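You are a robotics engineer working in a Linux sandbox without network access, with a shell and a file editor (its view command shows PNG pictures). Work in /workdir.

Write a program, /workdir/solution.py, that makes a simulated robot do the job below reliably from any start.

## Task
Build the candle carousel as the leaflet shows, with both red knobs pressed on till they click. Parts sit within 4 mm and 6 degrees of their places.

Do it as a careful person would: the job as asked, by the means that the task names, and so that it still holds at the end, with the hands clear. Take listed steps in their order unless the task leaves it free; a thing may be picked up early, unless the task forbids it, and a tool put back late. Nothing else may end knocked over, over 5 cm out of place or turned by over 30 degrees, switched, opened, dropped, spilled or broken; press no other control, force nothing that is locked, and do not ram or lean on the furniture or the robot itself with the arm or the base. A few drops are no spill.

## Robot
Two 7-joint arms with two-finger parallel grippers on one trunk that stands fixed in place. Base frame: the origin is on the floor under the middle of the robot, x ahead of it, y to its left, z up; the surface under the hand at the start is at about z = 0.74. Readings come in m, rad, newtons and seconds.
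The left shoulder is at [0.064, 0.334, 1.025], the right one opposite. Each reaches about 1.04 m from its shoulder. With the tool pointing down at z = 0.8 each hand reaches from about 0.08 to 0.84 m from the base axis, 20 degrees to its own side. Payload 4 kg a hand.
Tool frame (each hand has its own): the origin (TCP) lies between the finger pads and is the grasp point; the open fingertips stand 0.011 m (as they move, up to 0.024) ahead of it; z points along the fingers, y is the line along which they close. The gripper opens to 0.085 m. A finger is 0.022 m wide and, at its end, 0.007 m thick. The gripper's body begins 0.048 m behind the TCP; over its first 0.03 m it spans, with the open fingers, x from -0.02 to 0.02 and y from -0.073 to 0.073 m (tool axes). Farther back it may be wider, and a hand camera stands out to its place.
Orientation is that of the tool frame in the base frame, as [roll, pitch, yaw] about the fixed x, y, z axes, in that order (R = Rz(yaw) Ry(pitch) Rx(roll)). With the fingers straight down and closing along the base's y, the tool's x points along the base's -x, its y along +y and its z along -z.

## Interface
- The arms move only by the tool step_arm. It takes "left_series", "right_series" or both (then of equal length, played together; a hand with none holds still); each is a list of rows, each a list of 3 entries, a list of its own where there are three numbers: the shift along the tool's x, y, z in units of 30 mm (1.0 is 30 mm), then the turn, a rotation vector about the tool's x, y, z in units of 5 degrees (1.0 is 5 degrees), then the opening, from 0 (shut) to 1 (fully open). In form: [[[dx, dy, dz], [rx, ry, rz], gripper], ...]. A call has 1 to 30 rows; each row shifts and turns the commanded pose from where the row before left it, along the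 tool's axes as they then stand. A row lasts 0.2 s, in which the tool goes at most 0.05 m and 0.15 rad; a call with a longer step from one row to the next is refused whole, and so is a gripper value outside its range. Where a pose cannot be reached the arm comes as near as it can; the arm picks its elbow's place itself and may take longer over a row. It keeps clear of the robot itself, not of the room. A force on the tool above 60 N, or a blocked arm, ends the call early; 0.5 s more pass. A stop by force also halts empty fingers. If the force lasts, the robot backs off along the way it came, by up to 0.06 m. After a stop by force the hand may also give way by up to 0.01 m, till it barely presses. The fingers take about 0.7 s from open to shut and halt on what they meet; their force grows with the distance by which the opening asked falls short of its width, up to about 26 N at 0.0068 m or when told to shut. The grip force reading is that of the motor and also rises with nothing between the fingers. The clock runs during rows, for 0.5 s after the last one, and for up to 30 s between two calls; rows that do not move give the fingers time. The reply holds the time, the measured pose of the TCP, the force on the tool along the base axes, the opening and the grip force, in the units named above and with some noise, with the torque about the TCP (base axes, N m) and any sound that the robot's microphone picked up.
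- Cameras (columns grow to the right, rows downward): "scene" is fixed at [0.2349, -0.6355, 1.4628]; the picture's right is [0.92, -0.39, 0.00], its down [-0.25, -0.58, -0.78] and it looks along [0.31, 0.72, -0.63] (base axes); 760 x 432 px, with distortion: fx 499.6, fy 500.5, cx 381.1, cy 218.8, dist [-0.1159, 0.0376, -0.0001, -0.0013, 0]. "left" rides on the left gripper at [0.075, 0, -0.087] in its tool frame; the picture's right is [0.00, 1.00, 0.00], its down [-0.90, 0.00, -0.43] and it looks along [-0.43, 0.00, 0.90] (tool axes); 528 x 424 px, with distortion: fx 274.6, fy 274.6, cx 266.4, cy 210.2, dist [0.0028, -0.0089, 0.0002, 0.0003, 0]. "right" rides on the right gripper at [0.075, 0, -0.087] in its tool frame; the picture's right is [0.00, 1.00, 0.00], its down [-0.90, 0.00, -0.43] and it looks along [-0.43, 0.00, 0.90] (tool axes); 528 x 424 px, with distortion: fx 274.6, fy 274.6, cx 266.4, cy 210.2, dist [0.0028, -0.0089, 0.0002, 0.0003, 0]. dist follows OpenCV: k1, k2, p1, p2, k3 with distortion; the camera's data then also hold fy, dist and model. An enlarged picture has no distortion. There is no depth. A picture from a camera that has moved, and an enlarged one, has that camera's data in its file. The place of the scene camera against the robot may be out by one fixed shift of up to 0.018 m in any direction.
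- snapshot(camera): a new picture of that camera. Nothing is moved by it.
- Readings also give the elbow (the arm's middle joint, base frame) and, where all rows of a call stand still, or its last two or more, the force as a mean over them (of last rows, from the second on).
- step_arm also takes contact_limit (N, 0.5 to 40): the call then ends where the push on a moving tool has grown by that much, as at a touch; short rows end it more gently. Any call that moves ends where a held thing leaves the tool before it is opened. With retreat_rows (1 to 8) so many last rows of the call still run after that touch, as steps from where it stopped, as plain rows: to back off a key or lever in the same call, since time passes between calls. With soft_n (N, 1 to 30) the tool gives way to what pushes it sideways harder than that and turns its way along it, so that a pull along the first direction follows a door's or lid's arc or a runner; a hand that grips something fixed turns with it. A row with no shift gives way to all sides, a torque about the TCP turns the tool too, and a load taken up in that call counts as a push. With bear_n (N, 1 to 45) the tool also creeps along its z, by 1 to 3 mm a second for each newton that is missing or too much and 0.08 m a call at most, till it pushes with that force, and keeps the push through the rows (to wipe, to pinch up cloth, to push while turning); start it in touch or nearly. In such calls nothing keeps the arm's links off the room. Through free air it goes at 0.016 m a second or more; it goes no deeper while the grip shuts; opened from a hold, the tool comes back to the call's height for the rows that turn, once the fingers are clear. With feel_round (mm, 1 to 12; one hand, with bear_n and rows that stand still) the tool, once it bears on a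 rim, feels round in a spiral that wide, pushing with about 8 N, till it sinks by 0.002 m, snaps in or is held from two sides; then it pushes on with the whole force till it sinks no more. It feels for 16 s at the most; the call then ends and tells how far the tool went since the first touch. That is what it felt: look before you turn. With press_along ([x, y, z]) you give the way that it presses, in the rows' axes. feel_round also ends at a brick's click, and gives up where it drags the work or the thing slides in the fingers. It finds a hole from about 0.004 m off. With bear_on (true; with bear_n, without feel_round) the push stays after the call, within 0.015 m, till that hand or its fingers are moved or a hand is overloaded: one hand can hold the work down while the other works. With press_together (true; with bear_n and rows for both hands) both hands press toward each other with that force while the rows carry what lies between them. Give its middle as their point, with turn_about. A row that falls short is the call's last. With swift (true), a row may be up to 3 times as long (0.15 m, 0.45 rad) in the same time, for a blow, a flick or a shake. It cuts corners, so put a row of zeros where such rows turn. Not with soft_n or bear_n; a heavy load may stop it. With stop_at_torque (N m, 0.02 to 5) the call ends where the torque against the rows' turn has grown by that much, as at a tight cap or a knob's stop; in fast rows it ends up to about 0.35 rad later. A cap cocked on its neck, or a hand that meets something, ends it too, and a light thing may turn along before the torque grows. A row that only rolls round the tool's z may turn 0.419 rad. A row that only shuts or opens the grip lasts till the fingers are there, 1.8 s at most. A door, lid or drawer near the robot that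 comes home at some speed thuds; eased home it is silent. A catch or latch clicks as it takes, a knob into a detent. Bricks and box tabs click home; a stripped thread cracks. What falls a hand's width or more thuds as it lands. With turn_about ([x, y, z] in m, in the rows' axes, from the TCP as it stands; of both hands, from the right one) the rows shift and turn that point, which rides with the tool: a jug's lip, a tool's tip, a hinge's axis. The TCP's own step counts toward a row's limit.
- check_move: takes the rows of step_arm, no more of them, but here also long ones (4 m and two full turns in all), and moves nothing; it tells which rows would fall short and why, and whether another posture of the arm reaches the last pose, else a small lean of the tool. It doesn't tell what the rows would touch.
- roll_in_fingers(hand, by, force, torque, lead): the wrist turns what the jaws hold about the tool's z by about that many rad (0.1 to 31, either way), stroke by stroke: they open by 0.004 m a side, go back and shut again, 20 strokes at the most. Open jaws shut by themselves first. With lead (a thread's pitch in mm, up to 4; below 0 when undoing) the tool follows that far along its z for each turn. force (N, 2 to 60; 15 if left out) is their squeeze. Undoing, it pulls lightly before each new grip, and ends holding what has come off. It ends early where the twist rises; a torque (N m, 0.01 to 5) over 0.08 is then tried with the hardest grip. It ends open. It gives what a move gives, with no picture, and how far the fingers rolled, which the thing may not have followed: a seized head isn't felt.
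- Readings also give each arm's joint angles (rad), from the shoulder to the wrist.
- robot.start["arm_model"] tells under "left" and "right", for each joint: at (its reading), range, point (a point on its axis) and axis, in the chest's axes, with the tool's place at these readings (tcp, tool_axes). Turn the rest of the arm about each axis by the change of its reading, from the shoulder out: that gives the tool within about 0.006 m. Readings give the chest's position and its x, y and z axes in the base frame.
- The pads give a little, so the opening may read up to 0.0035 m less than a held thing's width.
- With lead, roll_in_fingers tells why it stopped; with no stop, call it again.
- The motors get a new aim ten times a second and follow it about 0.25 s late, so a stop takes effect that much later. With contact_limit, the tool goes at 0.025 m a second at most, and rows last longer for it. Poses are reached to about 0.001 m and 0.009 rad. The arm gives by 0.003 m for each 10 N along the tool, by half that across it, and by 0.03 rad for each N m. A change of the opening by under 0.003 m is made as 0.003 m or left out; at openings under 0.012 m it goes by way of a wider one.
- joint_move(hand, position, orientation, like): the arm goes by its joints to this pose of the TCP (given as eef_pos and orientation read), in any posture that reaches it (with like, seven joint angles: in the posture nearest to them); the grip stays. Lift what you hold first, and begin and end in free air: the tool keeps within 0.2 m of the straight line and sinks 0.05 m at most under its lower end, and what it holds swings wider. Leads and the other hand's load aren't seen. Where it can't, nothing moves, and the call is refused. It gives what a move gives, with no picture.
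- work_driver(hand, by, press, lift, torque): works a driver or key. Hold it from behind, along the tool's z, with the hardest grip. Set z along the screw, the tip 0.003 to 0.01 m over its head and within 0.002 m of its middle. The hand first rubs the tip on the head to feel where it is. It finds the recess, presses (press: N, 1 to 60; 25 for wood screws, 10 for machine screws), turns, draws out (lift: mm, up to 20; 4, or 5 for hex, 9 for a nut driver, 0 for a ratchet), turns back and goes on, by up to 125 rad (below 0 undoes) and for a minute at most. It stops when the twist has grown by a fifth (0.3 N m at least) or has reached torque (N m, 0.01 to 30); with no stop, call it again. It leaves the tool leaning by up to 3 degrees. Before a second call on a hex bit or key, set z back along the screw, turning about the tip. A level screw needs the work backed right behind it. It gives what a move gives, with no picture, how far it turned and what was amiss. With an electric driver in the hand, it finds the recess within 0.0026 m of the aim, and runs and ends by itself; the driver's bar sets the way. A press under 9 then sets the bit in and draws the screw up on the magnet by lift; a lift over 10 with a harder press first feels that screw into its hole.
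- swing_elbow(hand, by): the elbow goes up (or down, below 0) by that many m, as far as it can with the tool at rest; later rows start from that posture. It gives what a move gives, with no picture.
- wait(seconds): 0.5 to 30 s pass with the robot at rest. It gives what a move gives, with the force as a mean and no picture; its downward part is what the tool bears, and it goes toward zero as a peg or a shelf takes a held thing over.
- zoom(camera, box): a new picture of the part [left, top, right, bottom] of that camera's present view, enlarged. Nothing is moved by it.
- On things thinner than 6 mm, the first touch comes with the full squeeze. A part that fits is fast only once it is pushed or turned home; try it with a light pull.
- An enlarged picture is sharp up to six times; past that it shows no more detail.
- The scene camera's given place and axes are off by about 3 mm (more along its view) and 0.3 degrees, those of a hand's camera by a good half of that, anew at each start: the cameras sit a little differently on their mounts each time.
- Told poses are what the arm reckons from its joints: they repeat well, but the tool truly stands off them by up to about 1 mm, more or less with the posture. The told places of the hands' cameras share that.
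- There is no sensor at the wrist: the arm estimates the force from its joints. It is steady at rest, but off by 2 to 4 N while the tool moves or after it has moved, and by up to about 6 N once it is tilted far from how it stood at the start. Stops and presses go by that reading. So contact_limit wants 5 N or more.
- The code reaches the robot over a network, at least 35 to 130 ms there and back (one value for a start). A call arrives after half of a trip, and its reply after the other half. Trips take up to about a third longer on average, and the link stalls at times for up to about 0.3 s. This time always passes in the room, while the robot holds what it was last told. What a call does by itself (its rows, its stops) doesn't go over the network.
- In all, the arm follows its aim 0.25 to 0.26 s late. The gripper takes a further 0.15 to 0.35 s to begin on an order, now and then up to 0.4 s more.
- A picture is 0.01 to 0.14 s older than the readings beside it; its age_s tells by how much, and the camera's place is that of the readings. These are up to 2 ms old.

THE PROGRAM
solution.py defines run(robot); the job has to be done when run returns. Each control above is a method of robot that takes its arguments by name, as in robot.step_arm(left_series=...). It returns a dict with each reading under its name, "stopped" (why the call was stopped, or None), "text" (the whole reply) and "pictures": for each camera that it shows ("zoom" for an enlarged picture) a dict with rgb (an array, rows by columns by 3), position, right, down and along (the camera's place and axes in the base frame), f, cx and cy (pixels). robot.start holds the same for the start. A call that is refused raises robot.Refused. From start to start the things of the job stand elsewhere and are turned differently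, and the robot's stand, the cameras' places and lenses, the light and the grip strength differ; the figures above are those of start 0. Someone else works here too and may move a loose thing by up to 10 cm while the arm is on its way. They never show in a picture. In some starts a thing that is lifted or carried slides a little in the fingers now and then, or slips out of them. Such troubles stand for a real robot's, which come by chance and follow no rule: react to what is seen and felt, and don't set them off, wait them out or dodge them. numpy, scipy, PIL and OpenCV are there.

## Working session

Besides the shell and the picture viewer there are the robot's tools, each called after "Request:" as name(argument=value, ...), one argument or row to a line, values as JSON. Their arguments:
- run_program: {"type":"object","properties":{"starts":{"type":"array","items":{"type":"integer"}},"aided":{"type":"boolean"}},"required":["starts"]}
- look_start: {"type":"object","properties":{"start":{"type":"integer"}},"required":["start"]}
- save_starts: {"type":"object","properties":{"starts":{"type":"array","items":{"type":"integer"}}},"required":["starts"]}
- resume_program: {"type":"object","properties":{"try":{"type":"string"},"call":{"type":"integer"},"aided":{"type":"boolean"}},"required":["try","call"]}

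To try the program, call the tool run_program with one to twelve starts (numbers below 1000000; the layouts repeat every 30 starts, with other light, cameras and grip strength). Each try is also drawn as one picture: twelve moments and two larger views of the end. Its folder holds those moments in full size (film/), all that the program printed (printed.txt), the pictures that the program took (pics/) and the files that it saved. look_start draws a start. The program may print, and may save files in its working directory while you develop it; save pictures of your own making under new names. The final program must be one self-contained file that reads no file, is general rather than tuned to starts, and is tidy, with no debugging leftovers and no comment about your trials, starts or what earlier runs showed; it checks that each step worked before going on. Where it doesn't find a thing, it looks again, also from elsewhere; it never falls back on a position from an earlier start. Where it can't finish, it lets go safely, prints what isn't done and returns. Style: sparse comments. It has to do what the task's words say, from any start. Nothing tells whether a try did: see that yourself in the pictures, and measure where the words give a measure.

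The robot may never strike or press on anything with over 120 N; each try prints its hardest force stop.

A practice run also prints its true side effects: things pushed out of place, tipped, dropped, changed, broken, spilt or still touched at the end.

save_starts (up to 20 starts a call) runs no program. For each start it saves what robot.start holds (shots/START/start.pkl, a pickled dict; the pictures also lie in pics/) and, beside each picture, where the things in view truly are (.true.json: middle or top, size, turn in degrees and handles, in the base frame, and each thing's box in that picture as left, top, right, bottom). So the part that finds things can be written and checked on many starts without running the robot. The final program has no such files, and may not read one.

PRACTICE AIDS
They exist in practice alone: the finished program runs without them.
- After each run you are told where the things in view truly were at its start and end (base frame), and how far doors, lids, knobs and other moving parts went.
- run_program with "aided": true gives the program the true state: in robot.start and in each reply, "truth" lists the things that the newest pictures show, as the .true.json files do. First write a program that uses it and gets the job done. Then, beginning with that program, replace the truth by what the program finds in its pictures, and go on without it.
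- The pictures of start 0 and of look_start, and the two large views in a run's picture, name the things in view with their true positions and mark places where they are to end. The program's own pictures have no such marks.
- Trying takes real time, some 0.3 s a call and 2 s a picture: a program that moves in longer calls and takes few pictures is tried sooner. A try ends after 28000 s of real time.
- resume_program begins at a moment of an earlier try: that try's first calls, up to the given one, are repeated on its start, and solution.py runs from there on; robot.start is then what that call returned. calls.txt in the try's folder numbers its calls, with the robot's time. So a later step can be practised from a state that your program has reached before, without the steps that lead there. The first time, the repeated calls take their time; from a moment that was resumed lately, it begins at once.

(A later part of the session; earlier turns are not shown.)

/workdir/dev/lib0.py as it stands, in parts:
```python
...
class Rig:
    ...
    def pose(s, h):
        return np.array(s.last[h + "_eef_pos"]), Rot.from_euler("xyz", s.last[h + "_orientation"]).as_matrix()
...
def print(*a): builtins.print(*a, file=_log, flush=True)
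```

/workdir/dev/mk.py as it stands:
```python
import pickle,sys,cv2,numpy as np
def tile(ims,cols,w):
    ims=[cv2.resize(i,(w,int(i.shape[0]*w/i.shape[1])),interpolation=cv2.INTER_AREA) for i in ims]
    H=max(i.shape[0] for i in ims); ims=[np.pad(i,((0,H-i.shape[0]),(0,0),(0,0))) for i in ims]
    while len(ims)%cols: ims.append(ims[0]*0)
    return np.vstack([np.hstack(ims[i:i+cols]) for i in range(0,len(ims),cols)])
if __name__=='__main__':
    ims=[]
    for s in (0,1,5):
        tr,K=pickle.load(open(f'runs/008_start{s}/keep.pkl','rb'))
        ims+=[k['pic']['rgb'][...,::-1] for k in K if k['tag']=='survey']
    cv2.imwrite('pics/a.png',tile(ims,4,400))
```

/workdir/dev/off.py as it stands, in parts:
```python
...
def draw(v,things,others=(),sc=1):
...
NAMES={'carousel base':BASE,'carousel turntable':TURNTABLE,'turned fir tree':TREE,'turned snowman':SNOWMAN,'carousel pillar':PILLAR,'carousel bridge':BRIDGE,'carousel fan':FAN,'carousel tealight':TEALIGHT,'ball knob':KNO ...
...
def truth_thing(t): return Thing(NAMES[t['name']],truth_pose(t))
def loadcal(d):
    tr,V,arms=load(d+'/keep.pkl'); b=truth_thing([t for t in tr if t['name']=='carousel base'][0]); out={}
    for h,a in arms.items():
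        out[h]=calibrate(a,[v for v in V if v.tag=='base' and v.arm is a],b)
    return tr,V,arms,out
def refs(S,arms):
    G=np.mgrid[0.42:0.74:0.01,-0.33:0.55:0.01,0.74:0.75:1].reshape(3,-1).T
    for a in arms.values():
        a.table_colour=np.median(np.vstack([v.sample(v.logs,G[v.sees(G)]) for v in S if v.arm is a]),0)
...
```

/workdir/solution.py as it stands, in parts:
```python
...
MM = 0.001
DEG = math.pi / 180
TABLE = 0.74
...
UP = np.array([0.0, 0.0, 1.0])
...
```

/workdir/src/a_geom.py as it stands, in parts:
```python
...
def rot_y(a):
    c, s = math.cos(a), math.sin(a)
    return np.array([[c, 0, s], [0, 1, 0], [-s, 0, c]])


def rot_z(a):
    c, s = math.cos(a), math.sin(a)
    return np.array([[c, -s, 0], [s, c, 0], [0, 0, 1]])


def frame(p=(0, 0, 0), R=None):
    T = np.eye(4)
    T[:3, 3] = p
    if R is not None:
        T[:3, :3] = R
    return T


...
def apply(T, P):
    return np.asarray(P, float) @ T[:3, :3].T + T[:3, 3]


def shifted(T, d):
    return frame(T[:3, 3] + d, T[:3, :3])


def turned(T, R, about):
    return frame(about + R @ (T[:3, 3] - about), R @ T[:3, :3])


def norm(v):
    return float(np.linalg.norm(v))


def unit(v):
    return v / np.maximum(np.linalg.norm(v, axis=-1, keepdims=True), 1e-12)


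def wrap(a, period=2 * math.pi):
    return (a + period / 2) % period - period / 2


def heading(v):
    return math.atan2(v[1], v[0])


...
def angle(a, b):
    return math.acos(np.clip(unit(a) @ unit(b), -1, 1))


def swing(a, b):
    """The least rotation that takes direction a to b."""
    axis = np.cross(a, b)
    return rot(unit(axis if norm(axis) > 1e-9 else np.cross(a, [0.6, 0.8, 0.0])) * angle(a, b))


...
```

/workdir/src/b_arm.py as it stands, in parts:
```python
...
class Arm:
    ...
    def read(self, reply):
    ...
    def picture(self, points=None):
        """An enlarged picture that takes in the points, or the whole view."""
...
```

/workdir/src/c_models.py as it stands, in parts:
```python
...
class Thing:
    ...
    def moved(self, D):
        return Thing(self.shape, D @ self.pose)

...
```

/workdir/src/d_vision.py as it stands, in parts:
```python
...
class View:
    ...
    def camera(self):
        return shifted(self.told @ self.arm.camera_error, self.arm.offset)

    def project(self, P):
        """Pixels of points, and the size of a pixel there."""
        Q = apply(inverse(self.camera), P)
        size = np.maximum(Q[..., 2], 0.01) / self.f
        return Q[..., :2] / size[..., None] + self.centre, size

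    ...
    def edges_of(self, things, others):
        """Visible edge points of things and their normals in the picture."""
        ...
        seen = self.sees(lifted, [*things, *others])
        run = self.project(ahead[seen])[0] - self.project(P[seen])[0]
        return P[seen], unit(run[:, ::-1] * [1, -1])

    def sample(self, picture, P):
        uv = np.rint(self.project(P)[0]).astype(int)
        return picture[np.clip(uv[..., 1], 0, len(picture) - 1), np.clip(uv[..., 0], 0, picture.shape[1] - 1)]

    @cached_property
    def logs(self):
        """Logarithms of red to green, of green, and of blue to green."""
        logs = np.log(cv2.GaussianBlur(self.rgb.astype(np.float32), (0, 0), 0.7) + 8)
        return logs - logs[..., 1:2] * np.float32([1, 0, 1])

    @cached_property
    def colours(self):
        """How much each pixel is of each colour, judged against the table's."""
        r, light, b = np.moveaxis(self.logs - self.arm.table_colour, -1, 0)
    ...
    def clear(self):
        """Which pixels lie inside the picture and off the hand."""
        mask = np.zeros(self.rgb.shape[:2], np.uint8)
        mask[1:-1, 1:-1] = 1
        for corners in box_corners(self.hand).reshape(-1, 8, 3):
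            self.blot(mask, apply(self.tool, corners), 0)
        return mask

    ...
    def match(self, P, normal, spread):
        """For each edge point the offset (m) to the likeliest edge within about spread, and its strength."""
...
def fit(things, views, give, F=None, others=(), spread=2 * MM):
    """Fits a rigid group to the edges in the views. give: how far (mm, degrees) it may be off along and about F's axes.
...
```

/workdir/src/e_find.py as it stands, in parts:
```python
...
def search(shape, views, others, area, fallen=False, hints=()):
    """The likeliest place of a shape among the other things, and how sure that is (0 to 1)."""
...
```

View /workdir/pics/a.png

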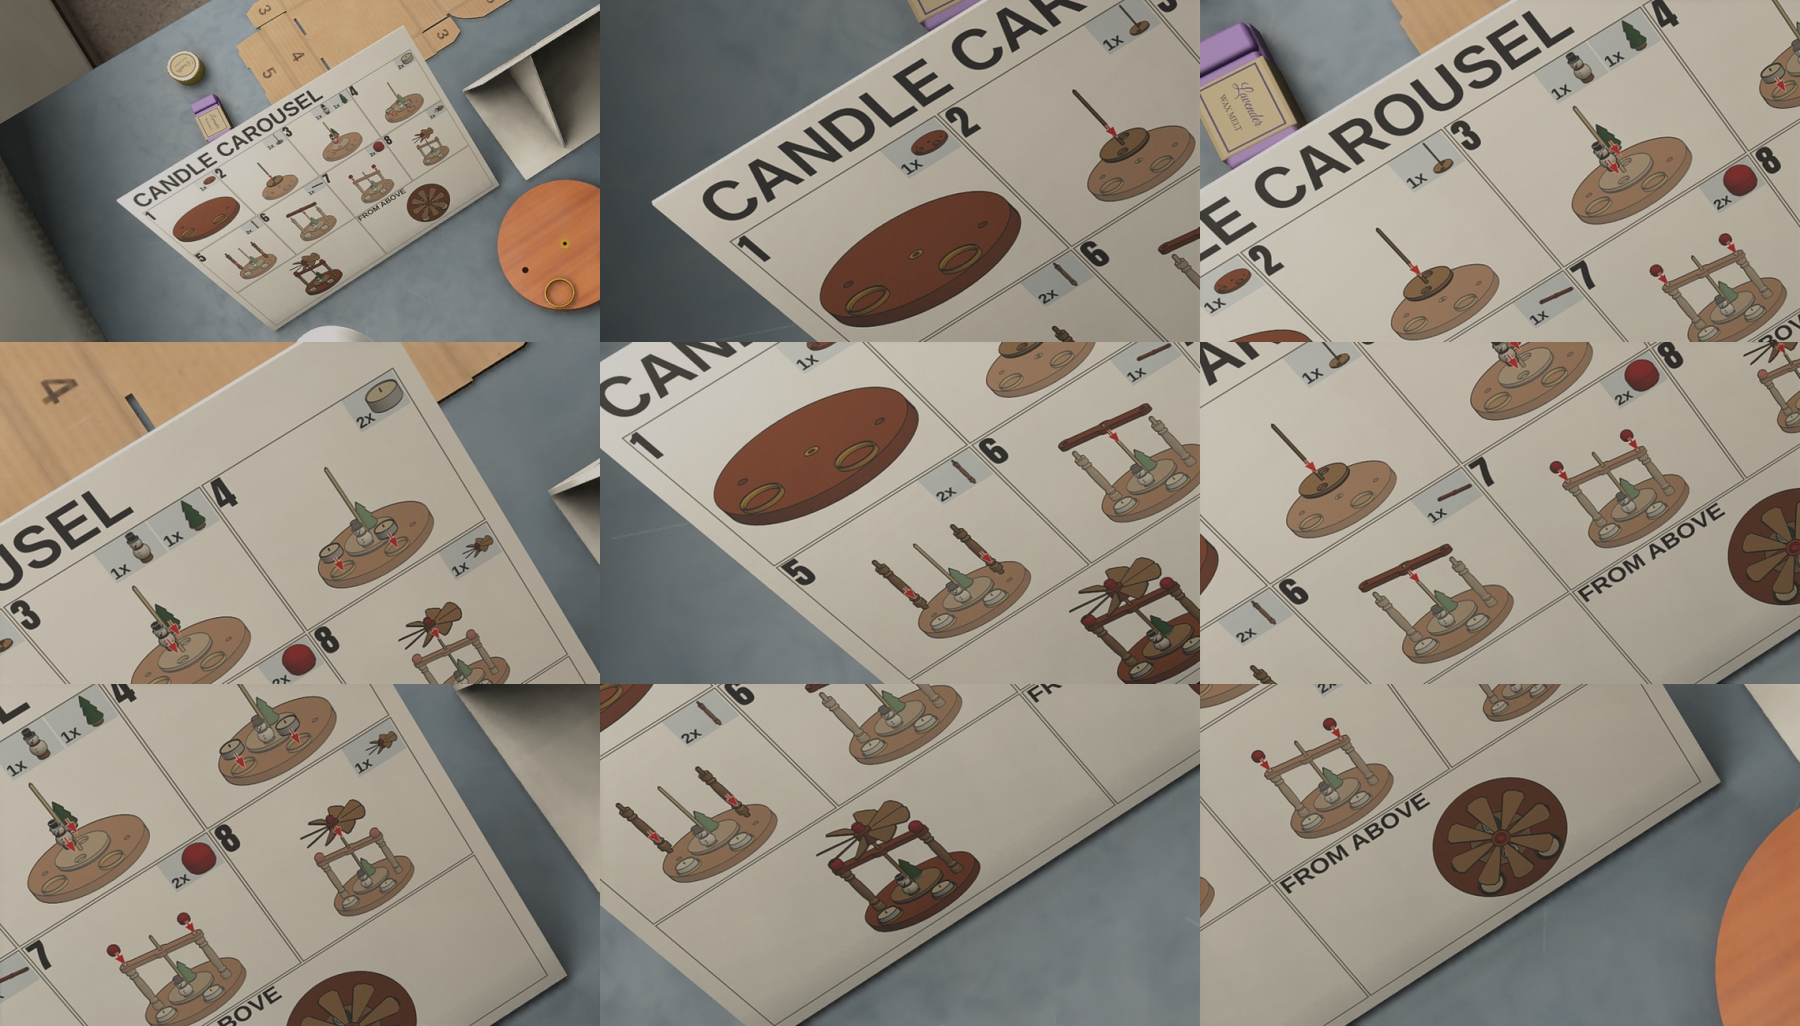

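```bash
cd /workdir/dev; cat > o11.py <<'E'
import off
from off import *
off.DEBUG=True
ims=[]
for s in (7,10,19):
    d=f'/workdir/runs/009_start{s}'
    tr,V,arms,B=loadcal(d)
    S=[v for v in V if v.tag=='survey']; refs(S,arms)
    things=[truth_thing(t) for t in tr if t['name'] in ('carousel base','carousel fan','spindle block','carousel pillar')]
    c=[x for x in tr if x['name']=='carousel turntable'][0]; print(c)
    t0=time.time()
    t,score=search(TURNTABLE,S,things,(0.37,0.77,-0.5,0.6)); print(time.time()-t0, np.degrees(angle(t.pose[:3,2],UP)), t.at(0.092)*1000)
    for v in S[1:]:
        im=draw(v,[t],things,sc=4); uv=v.project(t.at(0.07))[0]*4
        im=np.pad(im,((400,400),(400,400),(0,0)))
        u,w=np.clip(uv,0,[2112,1696]).astype(int)+400
        ims.append(im[w-350:w+350,u-350:u+350])
cv2.imwrite('/workdir/pics/a.png',tile(ims,3,500))
E
python3 o11.py
```

```text
{'name': 'carousel turntable', 'centre': [0.648, -0.519, 0.832], 'size': [0.096, 0.096, 0.184], 'yaw': 127.0, 'tilt': 0, 'foot_top_z': [0.74, 0.924]}
       turntable [ 0.66 -0.49  0.74] 0.23 0.12
       turntable [ 0.65 -0.49  0.74] 0.2 0.11
       turntable [ 0.64 -0.49  0.74] 0.33 0.18
       turntable [ 0.64 -0.5   0.74] 0.21 0.11
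4.518416404724121 20.3028558495196 [ 650.94 -518.69  826.99]
{'name': 'carousel turntable', 'centre': [0.578, -0.164, 0.828], 'size': [0.096, 0.096, 0.184], 'yaw': 151.0, 'tilt': 28, 'foot_top_z': [0.716, 0.941]}
       turntable [ 0.62 -0.15  0.75] 0.45 0.27
       turntable [ 0.62 -0.16  0.74] 0.57 0.34
       turntable [ 0.6  -0.16  0.74] 0.3 0.17
       turntable [ 0.61 -0.16  0.74] 0.28 0.17
7.303324937820435 23.809400109408166 [ 583.51 -155.37  826.01]
{'name': 'carousel turntable', 'centre': [0.663, -0.42, 0.832], 'size': [0.096, 0.096, 0.184], 'yaw': -113.0, 'tilt': 0, 'foot_top_z': [0.74, 0.924]}
       turntable [ 0.66 -0.41  0.74] 0.49 0.35
       turntable [ 0.67 -0.41  0.74] 0.54 0.37
       turntable [ 0.66 -0.42  0.74] 0.42 0.29
       turntable [ 0.66 -0.43  0.74] 0.47 0.34
6.821072340011597 19.039276715962316 [ 648.55 -435.98  827.13]
```

View /workdir/pics/a.png

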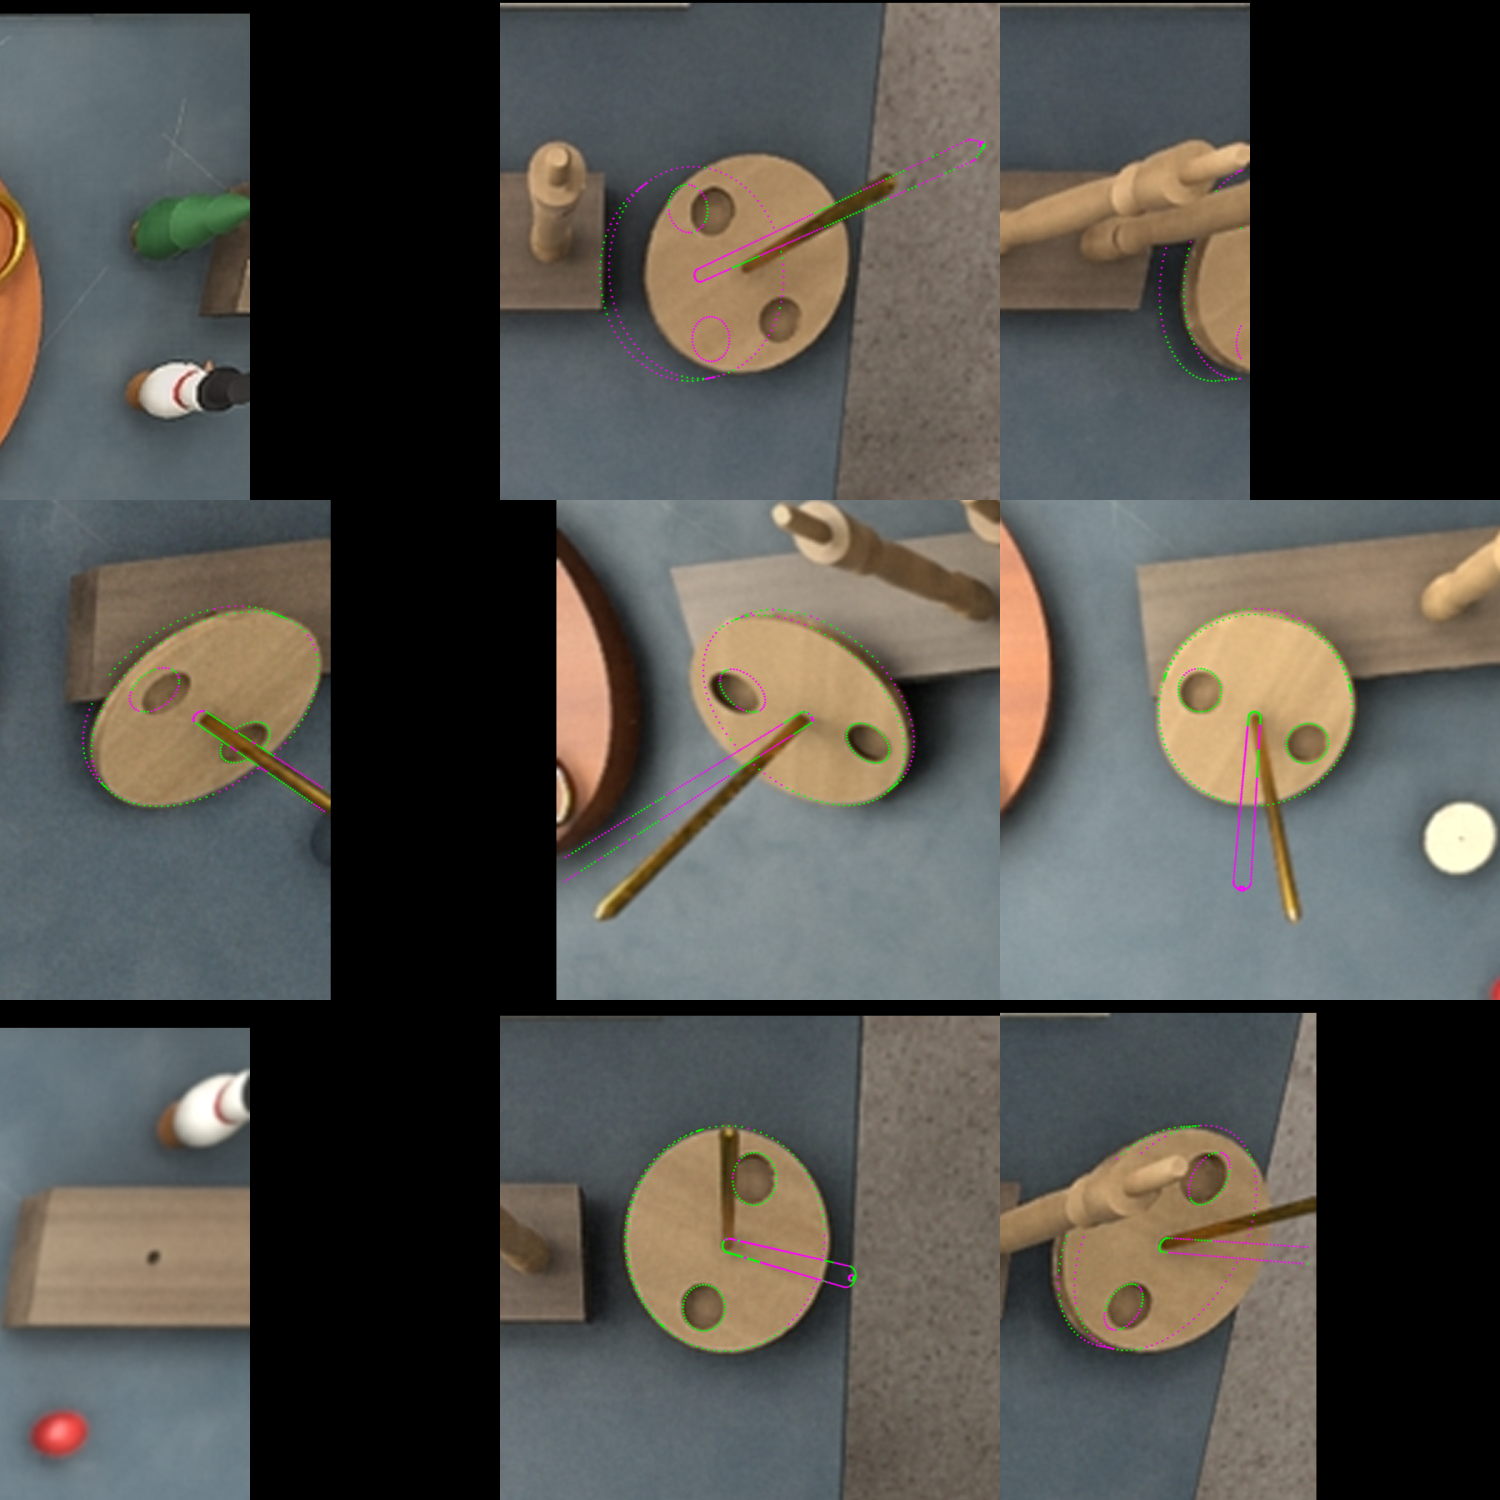

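```bash
cd /workdir; cat > src/e_find.py <<'E'


# ---------------------------------------------------------------- finding the parts

SURE = 0.27


def resting(shape, lean, azimuth, floor):
    """A pose of the shape over the origin in which it touches a floor."""
    R = rot_z(azimuth) @ rot_y(lean)
    return frame((floor - (shape.edges[:, :3] @ R[2]).min()) * UP, R)


def rests(shape, fallen, floor):
    """The poses in which a shape may be found: as it is laid out, or as it may lie after a fall."""
    def ring(lean, count, span=360):
        return [resting(shape, lean * DEG, a * DEG, floor) for a in np.arange(count) * span / count]
    if shape in (BRIDGE, BLOCK):
        return ring(0, 30, 180)
    if shape is FAN:
        return ring(0, 8, 45)
    if shape is TURNTABLE:
        return ring(0, 1) + ring(21, 8) + (ring(107, 36) if fallen else [])
    lying = {TREE: [103], SNOWMAN: [90], KNOB: [90], TEALIGHT: [90], PILLAR: [90]}.get(shape, []) if fallen else []
    return ring(0, 1) + [T for lean in lying for T in ring(lean, 36 if shape is PILLAR else 16)]


def likeness(shape, T, shifts, views, known):
    """For each shift of a pose, how well the colours on and around the shape agree with the views."""
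    pick = np.random.default_rng(0).permutation(len(shape.skin))[:260]
    P, N, colour = apply(T, shape.skin[pick, :3]), shape.skin[pick, 3:6] @ T[:3, :3].T, shape.skin[pick, 6].astype(int)
    main = np.bincount(colour[colour != ANY]).argmax()
    sums = np.zeros((2, 2, len(shifts)))
    for view, free in zip(views, known):
        near = view.sample(view.clear, apply(T, shape.middle * UP) + shifts) > 0
        if len(shifts) == 1:
            near[0] = True
        facing = (N * unit(view.camera[:3, 3] - P - shifts[near, None])).sum(-1)
        for side, Q, weight in ((0, P, (colour != ANY) * np.maximum(facing - 0.2, 0)),
                                (1, P + 5 * MM * N, 1.0 * (abs(facing) < 0.45))):
            use = weight.any(0)
            v, u = view.pixels(Q[use] + shifts[near, None])
            value = 1 - view.colours[v, u, main] if side else view.colours[v, u, colour[use]]
            weight = weight[:, use] * view.clear[v, u]
            sums[side][:, near] += [(weight * np.where(free[v, u], value, 0.5 * value + 0.35 * side)).sum(1), weight.sum(1)]
    on, around = (sums[:, 0] + [[0], [1]]) / (sums[:, 1] + 2)
    return on * (0.6 + 0.4 * around)


def unclaimed(view, things):
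    """Which pixels show none of the things."""
    mask = np.ones(view.rgb.shape[:2], np.uint8)
    for thing in things:
        uv, size = view.project(thing.points)
        shown = ((uv > -20) & (uv < np.array(mask.shape[::-1]) + 20)).all(1)
        for centre, radius in zip(np.rint(uv[shown]).astype(int).tolist(), np.ceil(3.5 * MM / size[shown]).tolist()):
            cv2.circle(mask, centre, int(radius), 0, -1)
    return mask > 0


def outline_score(things, views, others, spread):
    scores = [np.zeros(1)]
    for view in views:
        P, normal = view.edges_of(things, others)
        if len(P):
            offset, merit = view.match(P, normal, spread)
            scores.append(merit * np.exp(-0.5 * (offset / spread) ** 2))
    return np.concatenate(scores).mean()


def with_spin(thing, views, others, period, step):
    """The thing turned about its axis till its holes and rings lie on those in the views."""
    tries = [Thing(thing.shape, thing.pose @ frame(R=rot_z(a))) for a in np.arange(0, period, step)]
    return max(tries, key=lambda t: outline_score([t], views, others, 2 * MM))


def with_spindle(turntable, views):
    """The turntable leant about its disc till its spindle lies on a thin rod in the views."""
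    def rod_score(root, top):
        P = root[..., None, :] + (top - root)[:, None] * np.linspace(0.15, 0.97, 16)[:, None]
        total, count = 0, 8
        for view in views:
            side = 6 * MM * unit(np.cross((top - root)[:, None], view.camera[:3, 3] - P))
            left, middle, right = (view.sample(view.logs, P + k * side) for k in (-1, 0, 1))
            contrast = np.minimum(*(abs(middle - flank).sum(-1) for flank in (left, right)))
            shown = view.sample(view.clear, P)
            total, count = total + (shown * contrast / (contrast + 0.3)).sum(1), count + shown.sum(1)
        return total / count

    root, axis, length = turntable.at(DISC_TOP), turntable.pose[:3, 2], SPINDLE_TOP - DISC_TOP
    square = np.mgrid[-1:1:65j, -1:1:65j, 0:1].reshape(3, -1).T
    tops = root + length * unit(UP + 0.65 * square) @ swing(UP, UP if axis[2] > 0.5 else axis).T
    top = tops[rod_score(root, tops).argmax()]
    R = swing(axis, top - root)
    return Thing(TURNTABLE, turned(turntable.pose, R, root))


def settle(thing, views, others, spread):
    """Fits a loose thing, leaving it the freedom that its way of resting allows."""
    shape = thing.shape
    upright = thing.pose[2, 2] > 0.999 and shape is not TURNTABLE
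    give = (8, 8, 1, 0.2, 0.2, 6) if upright else (8, 8, 3, 4, 4, 15)
    support = 0.0
    for spread in (spread, spread / 3):
        D, support = fit([thing], views, give, frame(thing.at(shape.middle)), others, spread)
        thing = thing.moved(D)
    return thing, support


def examine(thing, views, others, known=None):
    """Fits a thing from a rough pose; also returns how sure it is that the thing is there (0 to 1)."""
    shape = thing.shape
    if shape is TURNTABLE:
        thing = with_spin(with_spindle(thing, views), views, others, math.pi, 12 * DEG)
    if shape is BASE:
        thing = with_spin(settle(thing, views, others, 5 * MM)[0], views, others, 2 * math.pi, 5 * DEG)
    thing, support = settle(thing, views, others, 4 * MM)
    known = known or [unclaimed(view, others) for view in views]
    return thing, support * likeness(shape, thing.pose, np.zeros((1, 3)), views, known)[0]


def search(shape, views, others, area, fallen=False, floor=TABLE, hints=()):
    """The likeliest place of a shape among the other things, and how sure that is."""
    known = [unclaimed(view, others) for view in views]
    tinted = [free * view.colours[..., shape.colours].max(-1) for view, free in zip(views, known)]
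    step = 7 * MM if shape in (BASE, BLOCK) else 4 * MM
    grid = np.mgrid[area[0]:area[1]:step, area[2]:area[3]:step, 0:1].reshape(3, -1).T
    candidates, seeds = [], {}
    for T in rests(shape, fallen, floor):
        core = apply(T, shape.middle * UP)
        height = round(core[2], 3)
        if height not in seeds:
            P = grid + height * UP
            shown = [view.sample(view.clear, P) for view in views]
            votes = sum(seen * view.sample(tint, P) for view, seen, tint in zip(views, shown, tinted))
            seeds[height] = grid[votes > 0.3 * sum(shown) + 0.1]
        shifts = seeds[height] - core * [1, 1, 0]
        if len(shifts):
            scores = likeness(shape, T, shifts, views, known)
            candidates += [(scores[i], shifted(T, shifts[i])) for i in np.argsort(-scores)[:20]]
    poses = []
    for _, T in sorted(candidates, key=lambda c: -c[0]):
        core = apply(T, shape.middle * UP)
        if len(poses) < 4 and all(norm(core - apply(S, shape.middle * UP)) > 0.015 or angle(T[:3, 2], S[:3, 2]) > 0.2 for S in poses):
            poses.append(T)
    best = None, 0.0
    for T in [*hints, *poses]:
        best = max(best, examine(Thing(shape, T), views, others, known), key=lambda found: found[1])
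        if best[1] > 0.6:
            break
    return best
E
python3 - <<'E'
import re
p='/workdir/src/d_vision.py'; s=open(p).read()
old=s[s.index("    def sample(self"):s.index("    @cached_property\n    def logs")]
new='''    def pixels(self, P):
        uv = np.rint(self.project(P)[0]).astype(int)
        return uv[..., 1].clip(0, self.rgb.shape[0] - 1), uv[..., 0].clip(0, self.rgb.shape[1] - 1)

    def sample(self, picture, P):
        return picture[self.pixels(P)]

'''
open(p,'w').write(s.replace(old,new))
E
cd dev; cat > o10.py <<'E'
import off
from off import *
for d in sorted(glob.glob('/workdir/runs/009_start'+sys.argv[1])):
    tr,V,arms,B=loadcal(d)
    S=[v for v in V if v.tag=='survey']; refs(S,arms)
    v=S[0]; ys=np.arange(0.5,0.9,0.005)
    P=np.array([[[x,y,TABLE] for x in np.arange(0.42,0.75,0.01)] for y in ys])
    fr=(v.sample(v.colours[...,BARE],P)*v.sample(v.clear,P)).sum(1)/(v.sample(v.clear,P).sum(1)+1)
    edge=ys[fr>0.5].max()
    things=[]; out=[]; t0=time.time()
    for shape in (BASE,FAN,BLOCK,TURNTABLE,PILLAR,PILLAR,BRIDGE,TEALIGHT,TEALIGHT,SNOWMAN,TREE,KNOB,KNOB):
        hints=[]
        if shape is PILLAR:
            blk=things[2]
            hints=[frame(apply(blk.pose,[x*MM,0,0.009])) for x in (-90,-30,30,90)]
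        t1=time.time()
        t,score=search(shape,S,things,(0.39,0.76,edge-1.2,edge),hints=hints)
        c=[x for x in tr if NAMES.get(x['name']) is shape]
        if t is None: out.append(f'{shape.name} NONE'); continue
        things.append(t)
        mid=t.at((shape.edges[:,2].max())/2)
        e=min([norm((mid-x['centre'])[:2]) for x in c],default=-MM)
        ex=''
        if shape is BASE: ex=' yaw%.1f'%np.degrees(wrap(heading(t.pose[:3,0])-c[0]['yaw']*DEG))
        if shape is TURNTABLE: ex=' tilt%.0f/%d z%.0f'%(np.degrees(angle(t.pose[:3,2],UP)),c[0]['tilt'],(mid-c[0]['centre'])[2]*1000)
        out.append(f'{shape.name[:4]} {score:.2f} {e*1000:.0f}'+('!!!' if e>0.005 else '')+ex+' (%.0fs)'%(time.time()-t1))
    print(d[-7:],round(edge,3),' | '.join(out),round(time.time()-t0,1),flush=True)
E
export OMP_NUM_THREADS=1; (python3 o10.py '1?' > /tmp/a.txt 2>&1 &) ; python3 o10.py '?'; cat /tmp/a.txt
```

```text
_start2 0.81 base 0.75 1 yaw0.2 (1s) | fan 0.64 1 (2s) | bloc 0.61 1 (1s) | turn 0.70 1 tilt21/21 z-0 (1s) | pill 0.46 1 (1s) | pill 0.35 1 (1s) | brid 0.83 1 (1s) | teal 0.84 1 (0s) | teal 0.82 1 (0s) | snow 0.42 1 (0s) | tree 0.67 1 (0s) | knob 0.66 2 (0s) | knob 0.59 1 (0s) 9.1
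_start3 0.765 base 0.74 1 yaw0.5 (1s) | fan 0.58 1 (2s) | bloc 0.48 1 (1s) | turn 0.18 13!!! tilt25/0 z-22 (2s) | pill 0.44 1 (1s) | pill 0.34 1 (1s) | brid 0.74 1 (1s) | teal 0.80 0 (0s) | teal 0.55 0 (0s) | snow 0.36 1 (0s) | tree 0.66 1 (0s) | knob 0.67 1 (0s) | knob 0.51 1 (0s) 11.0
_start4 0.76 base 0.77 1 yaw-0.0 (1s) | fan 0.66 1 (2s) | bloc 0.68 0 (1s) | turn 0.77 1 tilt0/0 z-0 (1s) | pill 0.47 1 (1s) | pill 0.42 1 (1s) | brid 0.78 0 (1s) | teal 0.85 0 (0s) | teal 0.83 0 (0s) | snow 0.41 1 (0s) | tree 0.66 1 (0s) | knob 0.60 1 (0s) | knob 0.53 2 (0s) 9.4
_start6 0.715 base 0.74 1 yaw0.2 (1s) | fan 0.71 1 (2s) | bloc 0.68 0 (1s) | turn 0.75 1 tilt0/0 z-0 (1s) | pill 0.49 1 (1s) | pill 0.42 1 (1s) | brid 0.80 1 (1s) | teal 0.80 0 (0s) | teal 0.87 1 (0s) | snow 0.40 1 (0s) | tree 0.60 1 (0s) | knob 0.62 1 (0s) | knob 0.66 2 (0s) 9.2
_start7 0.61 base 0.76 1 yaw0.5 (1s) | fan 0.71 1 (2s) | bloc 0.77 1 (1s) | turn 0.73 1 tilt0/0 z0 (1s) | pill 0.36 1 (1s) | pill 0.33 1 (1s) | brid 0.80 1 (1s) | teal 0.79 1 (0s) | teal 0.83 1 (0s) | snow 0.41 1 (0s) | tree 0.63 1 (0s) | knob 0.39 1 (0s) | knob 0.36 1 (0s) 9.0
_start8 0.76 base 0.75 1 yaw-0.1 (1s) | fan 0.69 1 (2s) | bloc 0.65 1 (1s) | turn 0.76 1 tilt0/0 z-0 (1s) | pill 0.48 1 (1s) | pill 0.43 1 (1s) | brid 0.81 1 (1s) | teal 0.83 1 (0s) | teal 0.81 1 (0s) | snow 0.37 1 (1s) | tree 0.65 1 (0s) | knob 0.58 2 (0s) | knob 0.55 2 (0s) 9.5
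_start9 0.61 base 0.77 1 yaw0.1 (1s) | fan 0.70 1 (2s) | bloc 0.50 1 (1s) | turn 0.68 1 tilt21/21 z1 (1s) | pill 0.35 1 (1s) | pill 0.36 1 (1s) | brid 0.80 1 (1s) | teal 0.85 1 (0s) | teal 0.77 0 (0s) | snow 0.40 1 (1s) | tree 0.70 1 (0s) | knob 0.56 1 (0s) | knob 0.40 1 (0s) 9.4
start10 0.71 base 0.71 0 yaw0.3 (1s) | fan 0.65 1 (2s) | bloc 0.46 1 (1s) | turn 0.64 1 tilt28/28 z-0 (1s) | pill 0.47 1 (1s) | pill 0.35 1 (1s) | brid 0.79 2 (1s) | teal 0.80 1 (0s) | teal 0.65 1 (0s) | snow 0.45 1 (0s) | tree 0.64 1 (0s) | knob 0.44 3 (0s) | knob 0.39 0 (0s) 9.1
start13 0.76 base 0.74 1 yaw-0.2 (1s) | fan 0.58 1 (3s) | bloc 0.66 1 (1s) | turn 0.55 33!!! tilt19/20 z-0 (2s) | pill 0.47 2 (1s) | pill 0.33 1 (1s) | brid 0.84 0 (1s) | teal 0.64 1 (0s) | teal 0.59 0 (0s) | snow 0.46 1 (0s) | tree 0.71 2 (0s) | knob 0.46 3 (0s) | knob 0.39 1 (0s) 11.0
start14 0.66 base 0.72 1 yaw-0.0 (1s) | fan 0.69 0 (2s) | bloc 0.54 1 (2s) | turn 0.69 1 tilt21/21 z-1 (1s) | pill 0.35 1 (1s) | pill 0.36 0 (1s) | brid 0.80 0 (1s) | teal 0.82 0 (0s) | teal 0.80 0 (0s) | snow 0.52 1 (0s) | tree 0.60 1 (0s) | knob 0.46 2 (0s) | knob 0.46 1 (0s) 9.6
start16 0.61 base 0.78 1 yaw-0.0 (1s) | fan 0.69 0 (2s) | bloc 0.64 1 (1s) | turn 0.73 1 tilt0/0 z-0 (1s) | pill 0.48 2 (1s) | pill 0.38 1 (1s) | brid 0.80 1 (1s) | teal 0.85 1 (0s) | teal 0.78 1 (0s) | snow 0.50 1 (0s) | tree 0.68 2 (0s) | knob 0.66 0 (0s) | knob 0.53 3 (0s) 9.4
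start19 0.715 base 0.71 0 yaw0.1 (1s) | fan 0.63 1 (2s) | bloc 0.68 1 (1s) | turn 0.74 1 tilt0/0 z0 (1s) | pill 0.35 1 (1s) | pill 0.34 1 (1s) | brid 0.77 1 (1s) | teal 0.78 0 (0s) | teal 0.70 1 (0s) | snow 0.37 1 (0s) | tree 0.65 1 (0s) | knob 0.56 1 (0s) | knob 0.48 1 (0s) 9.0
```

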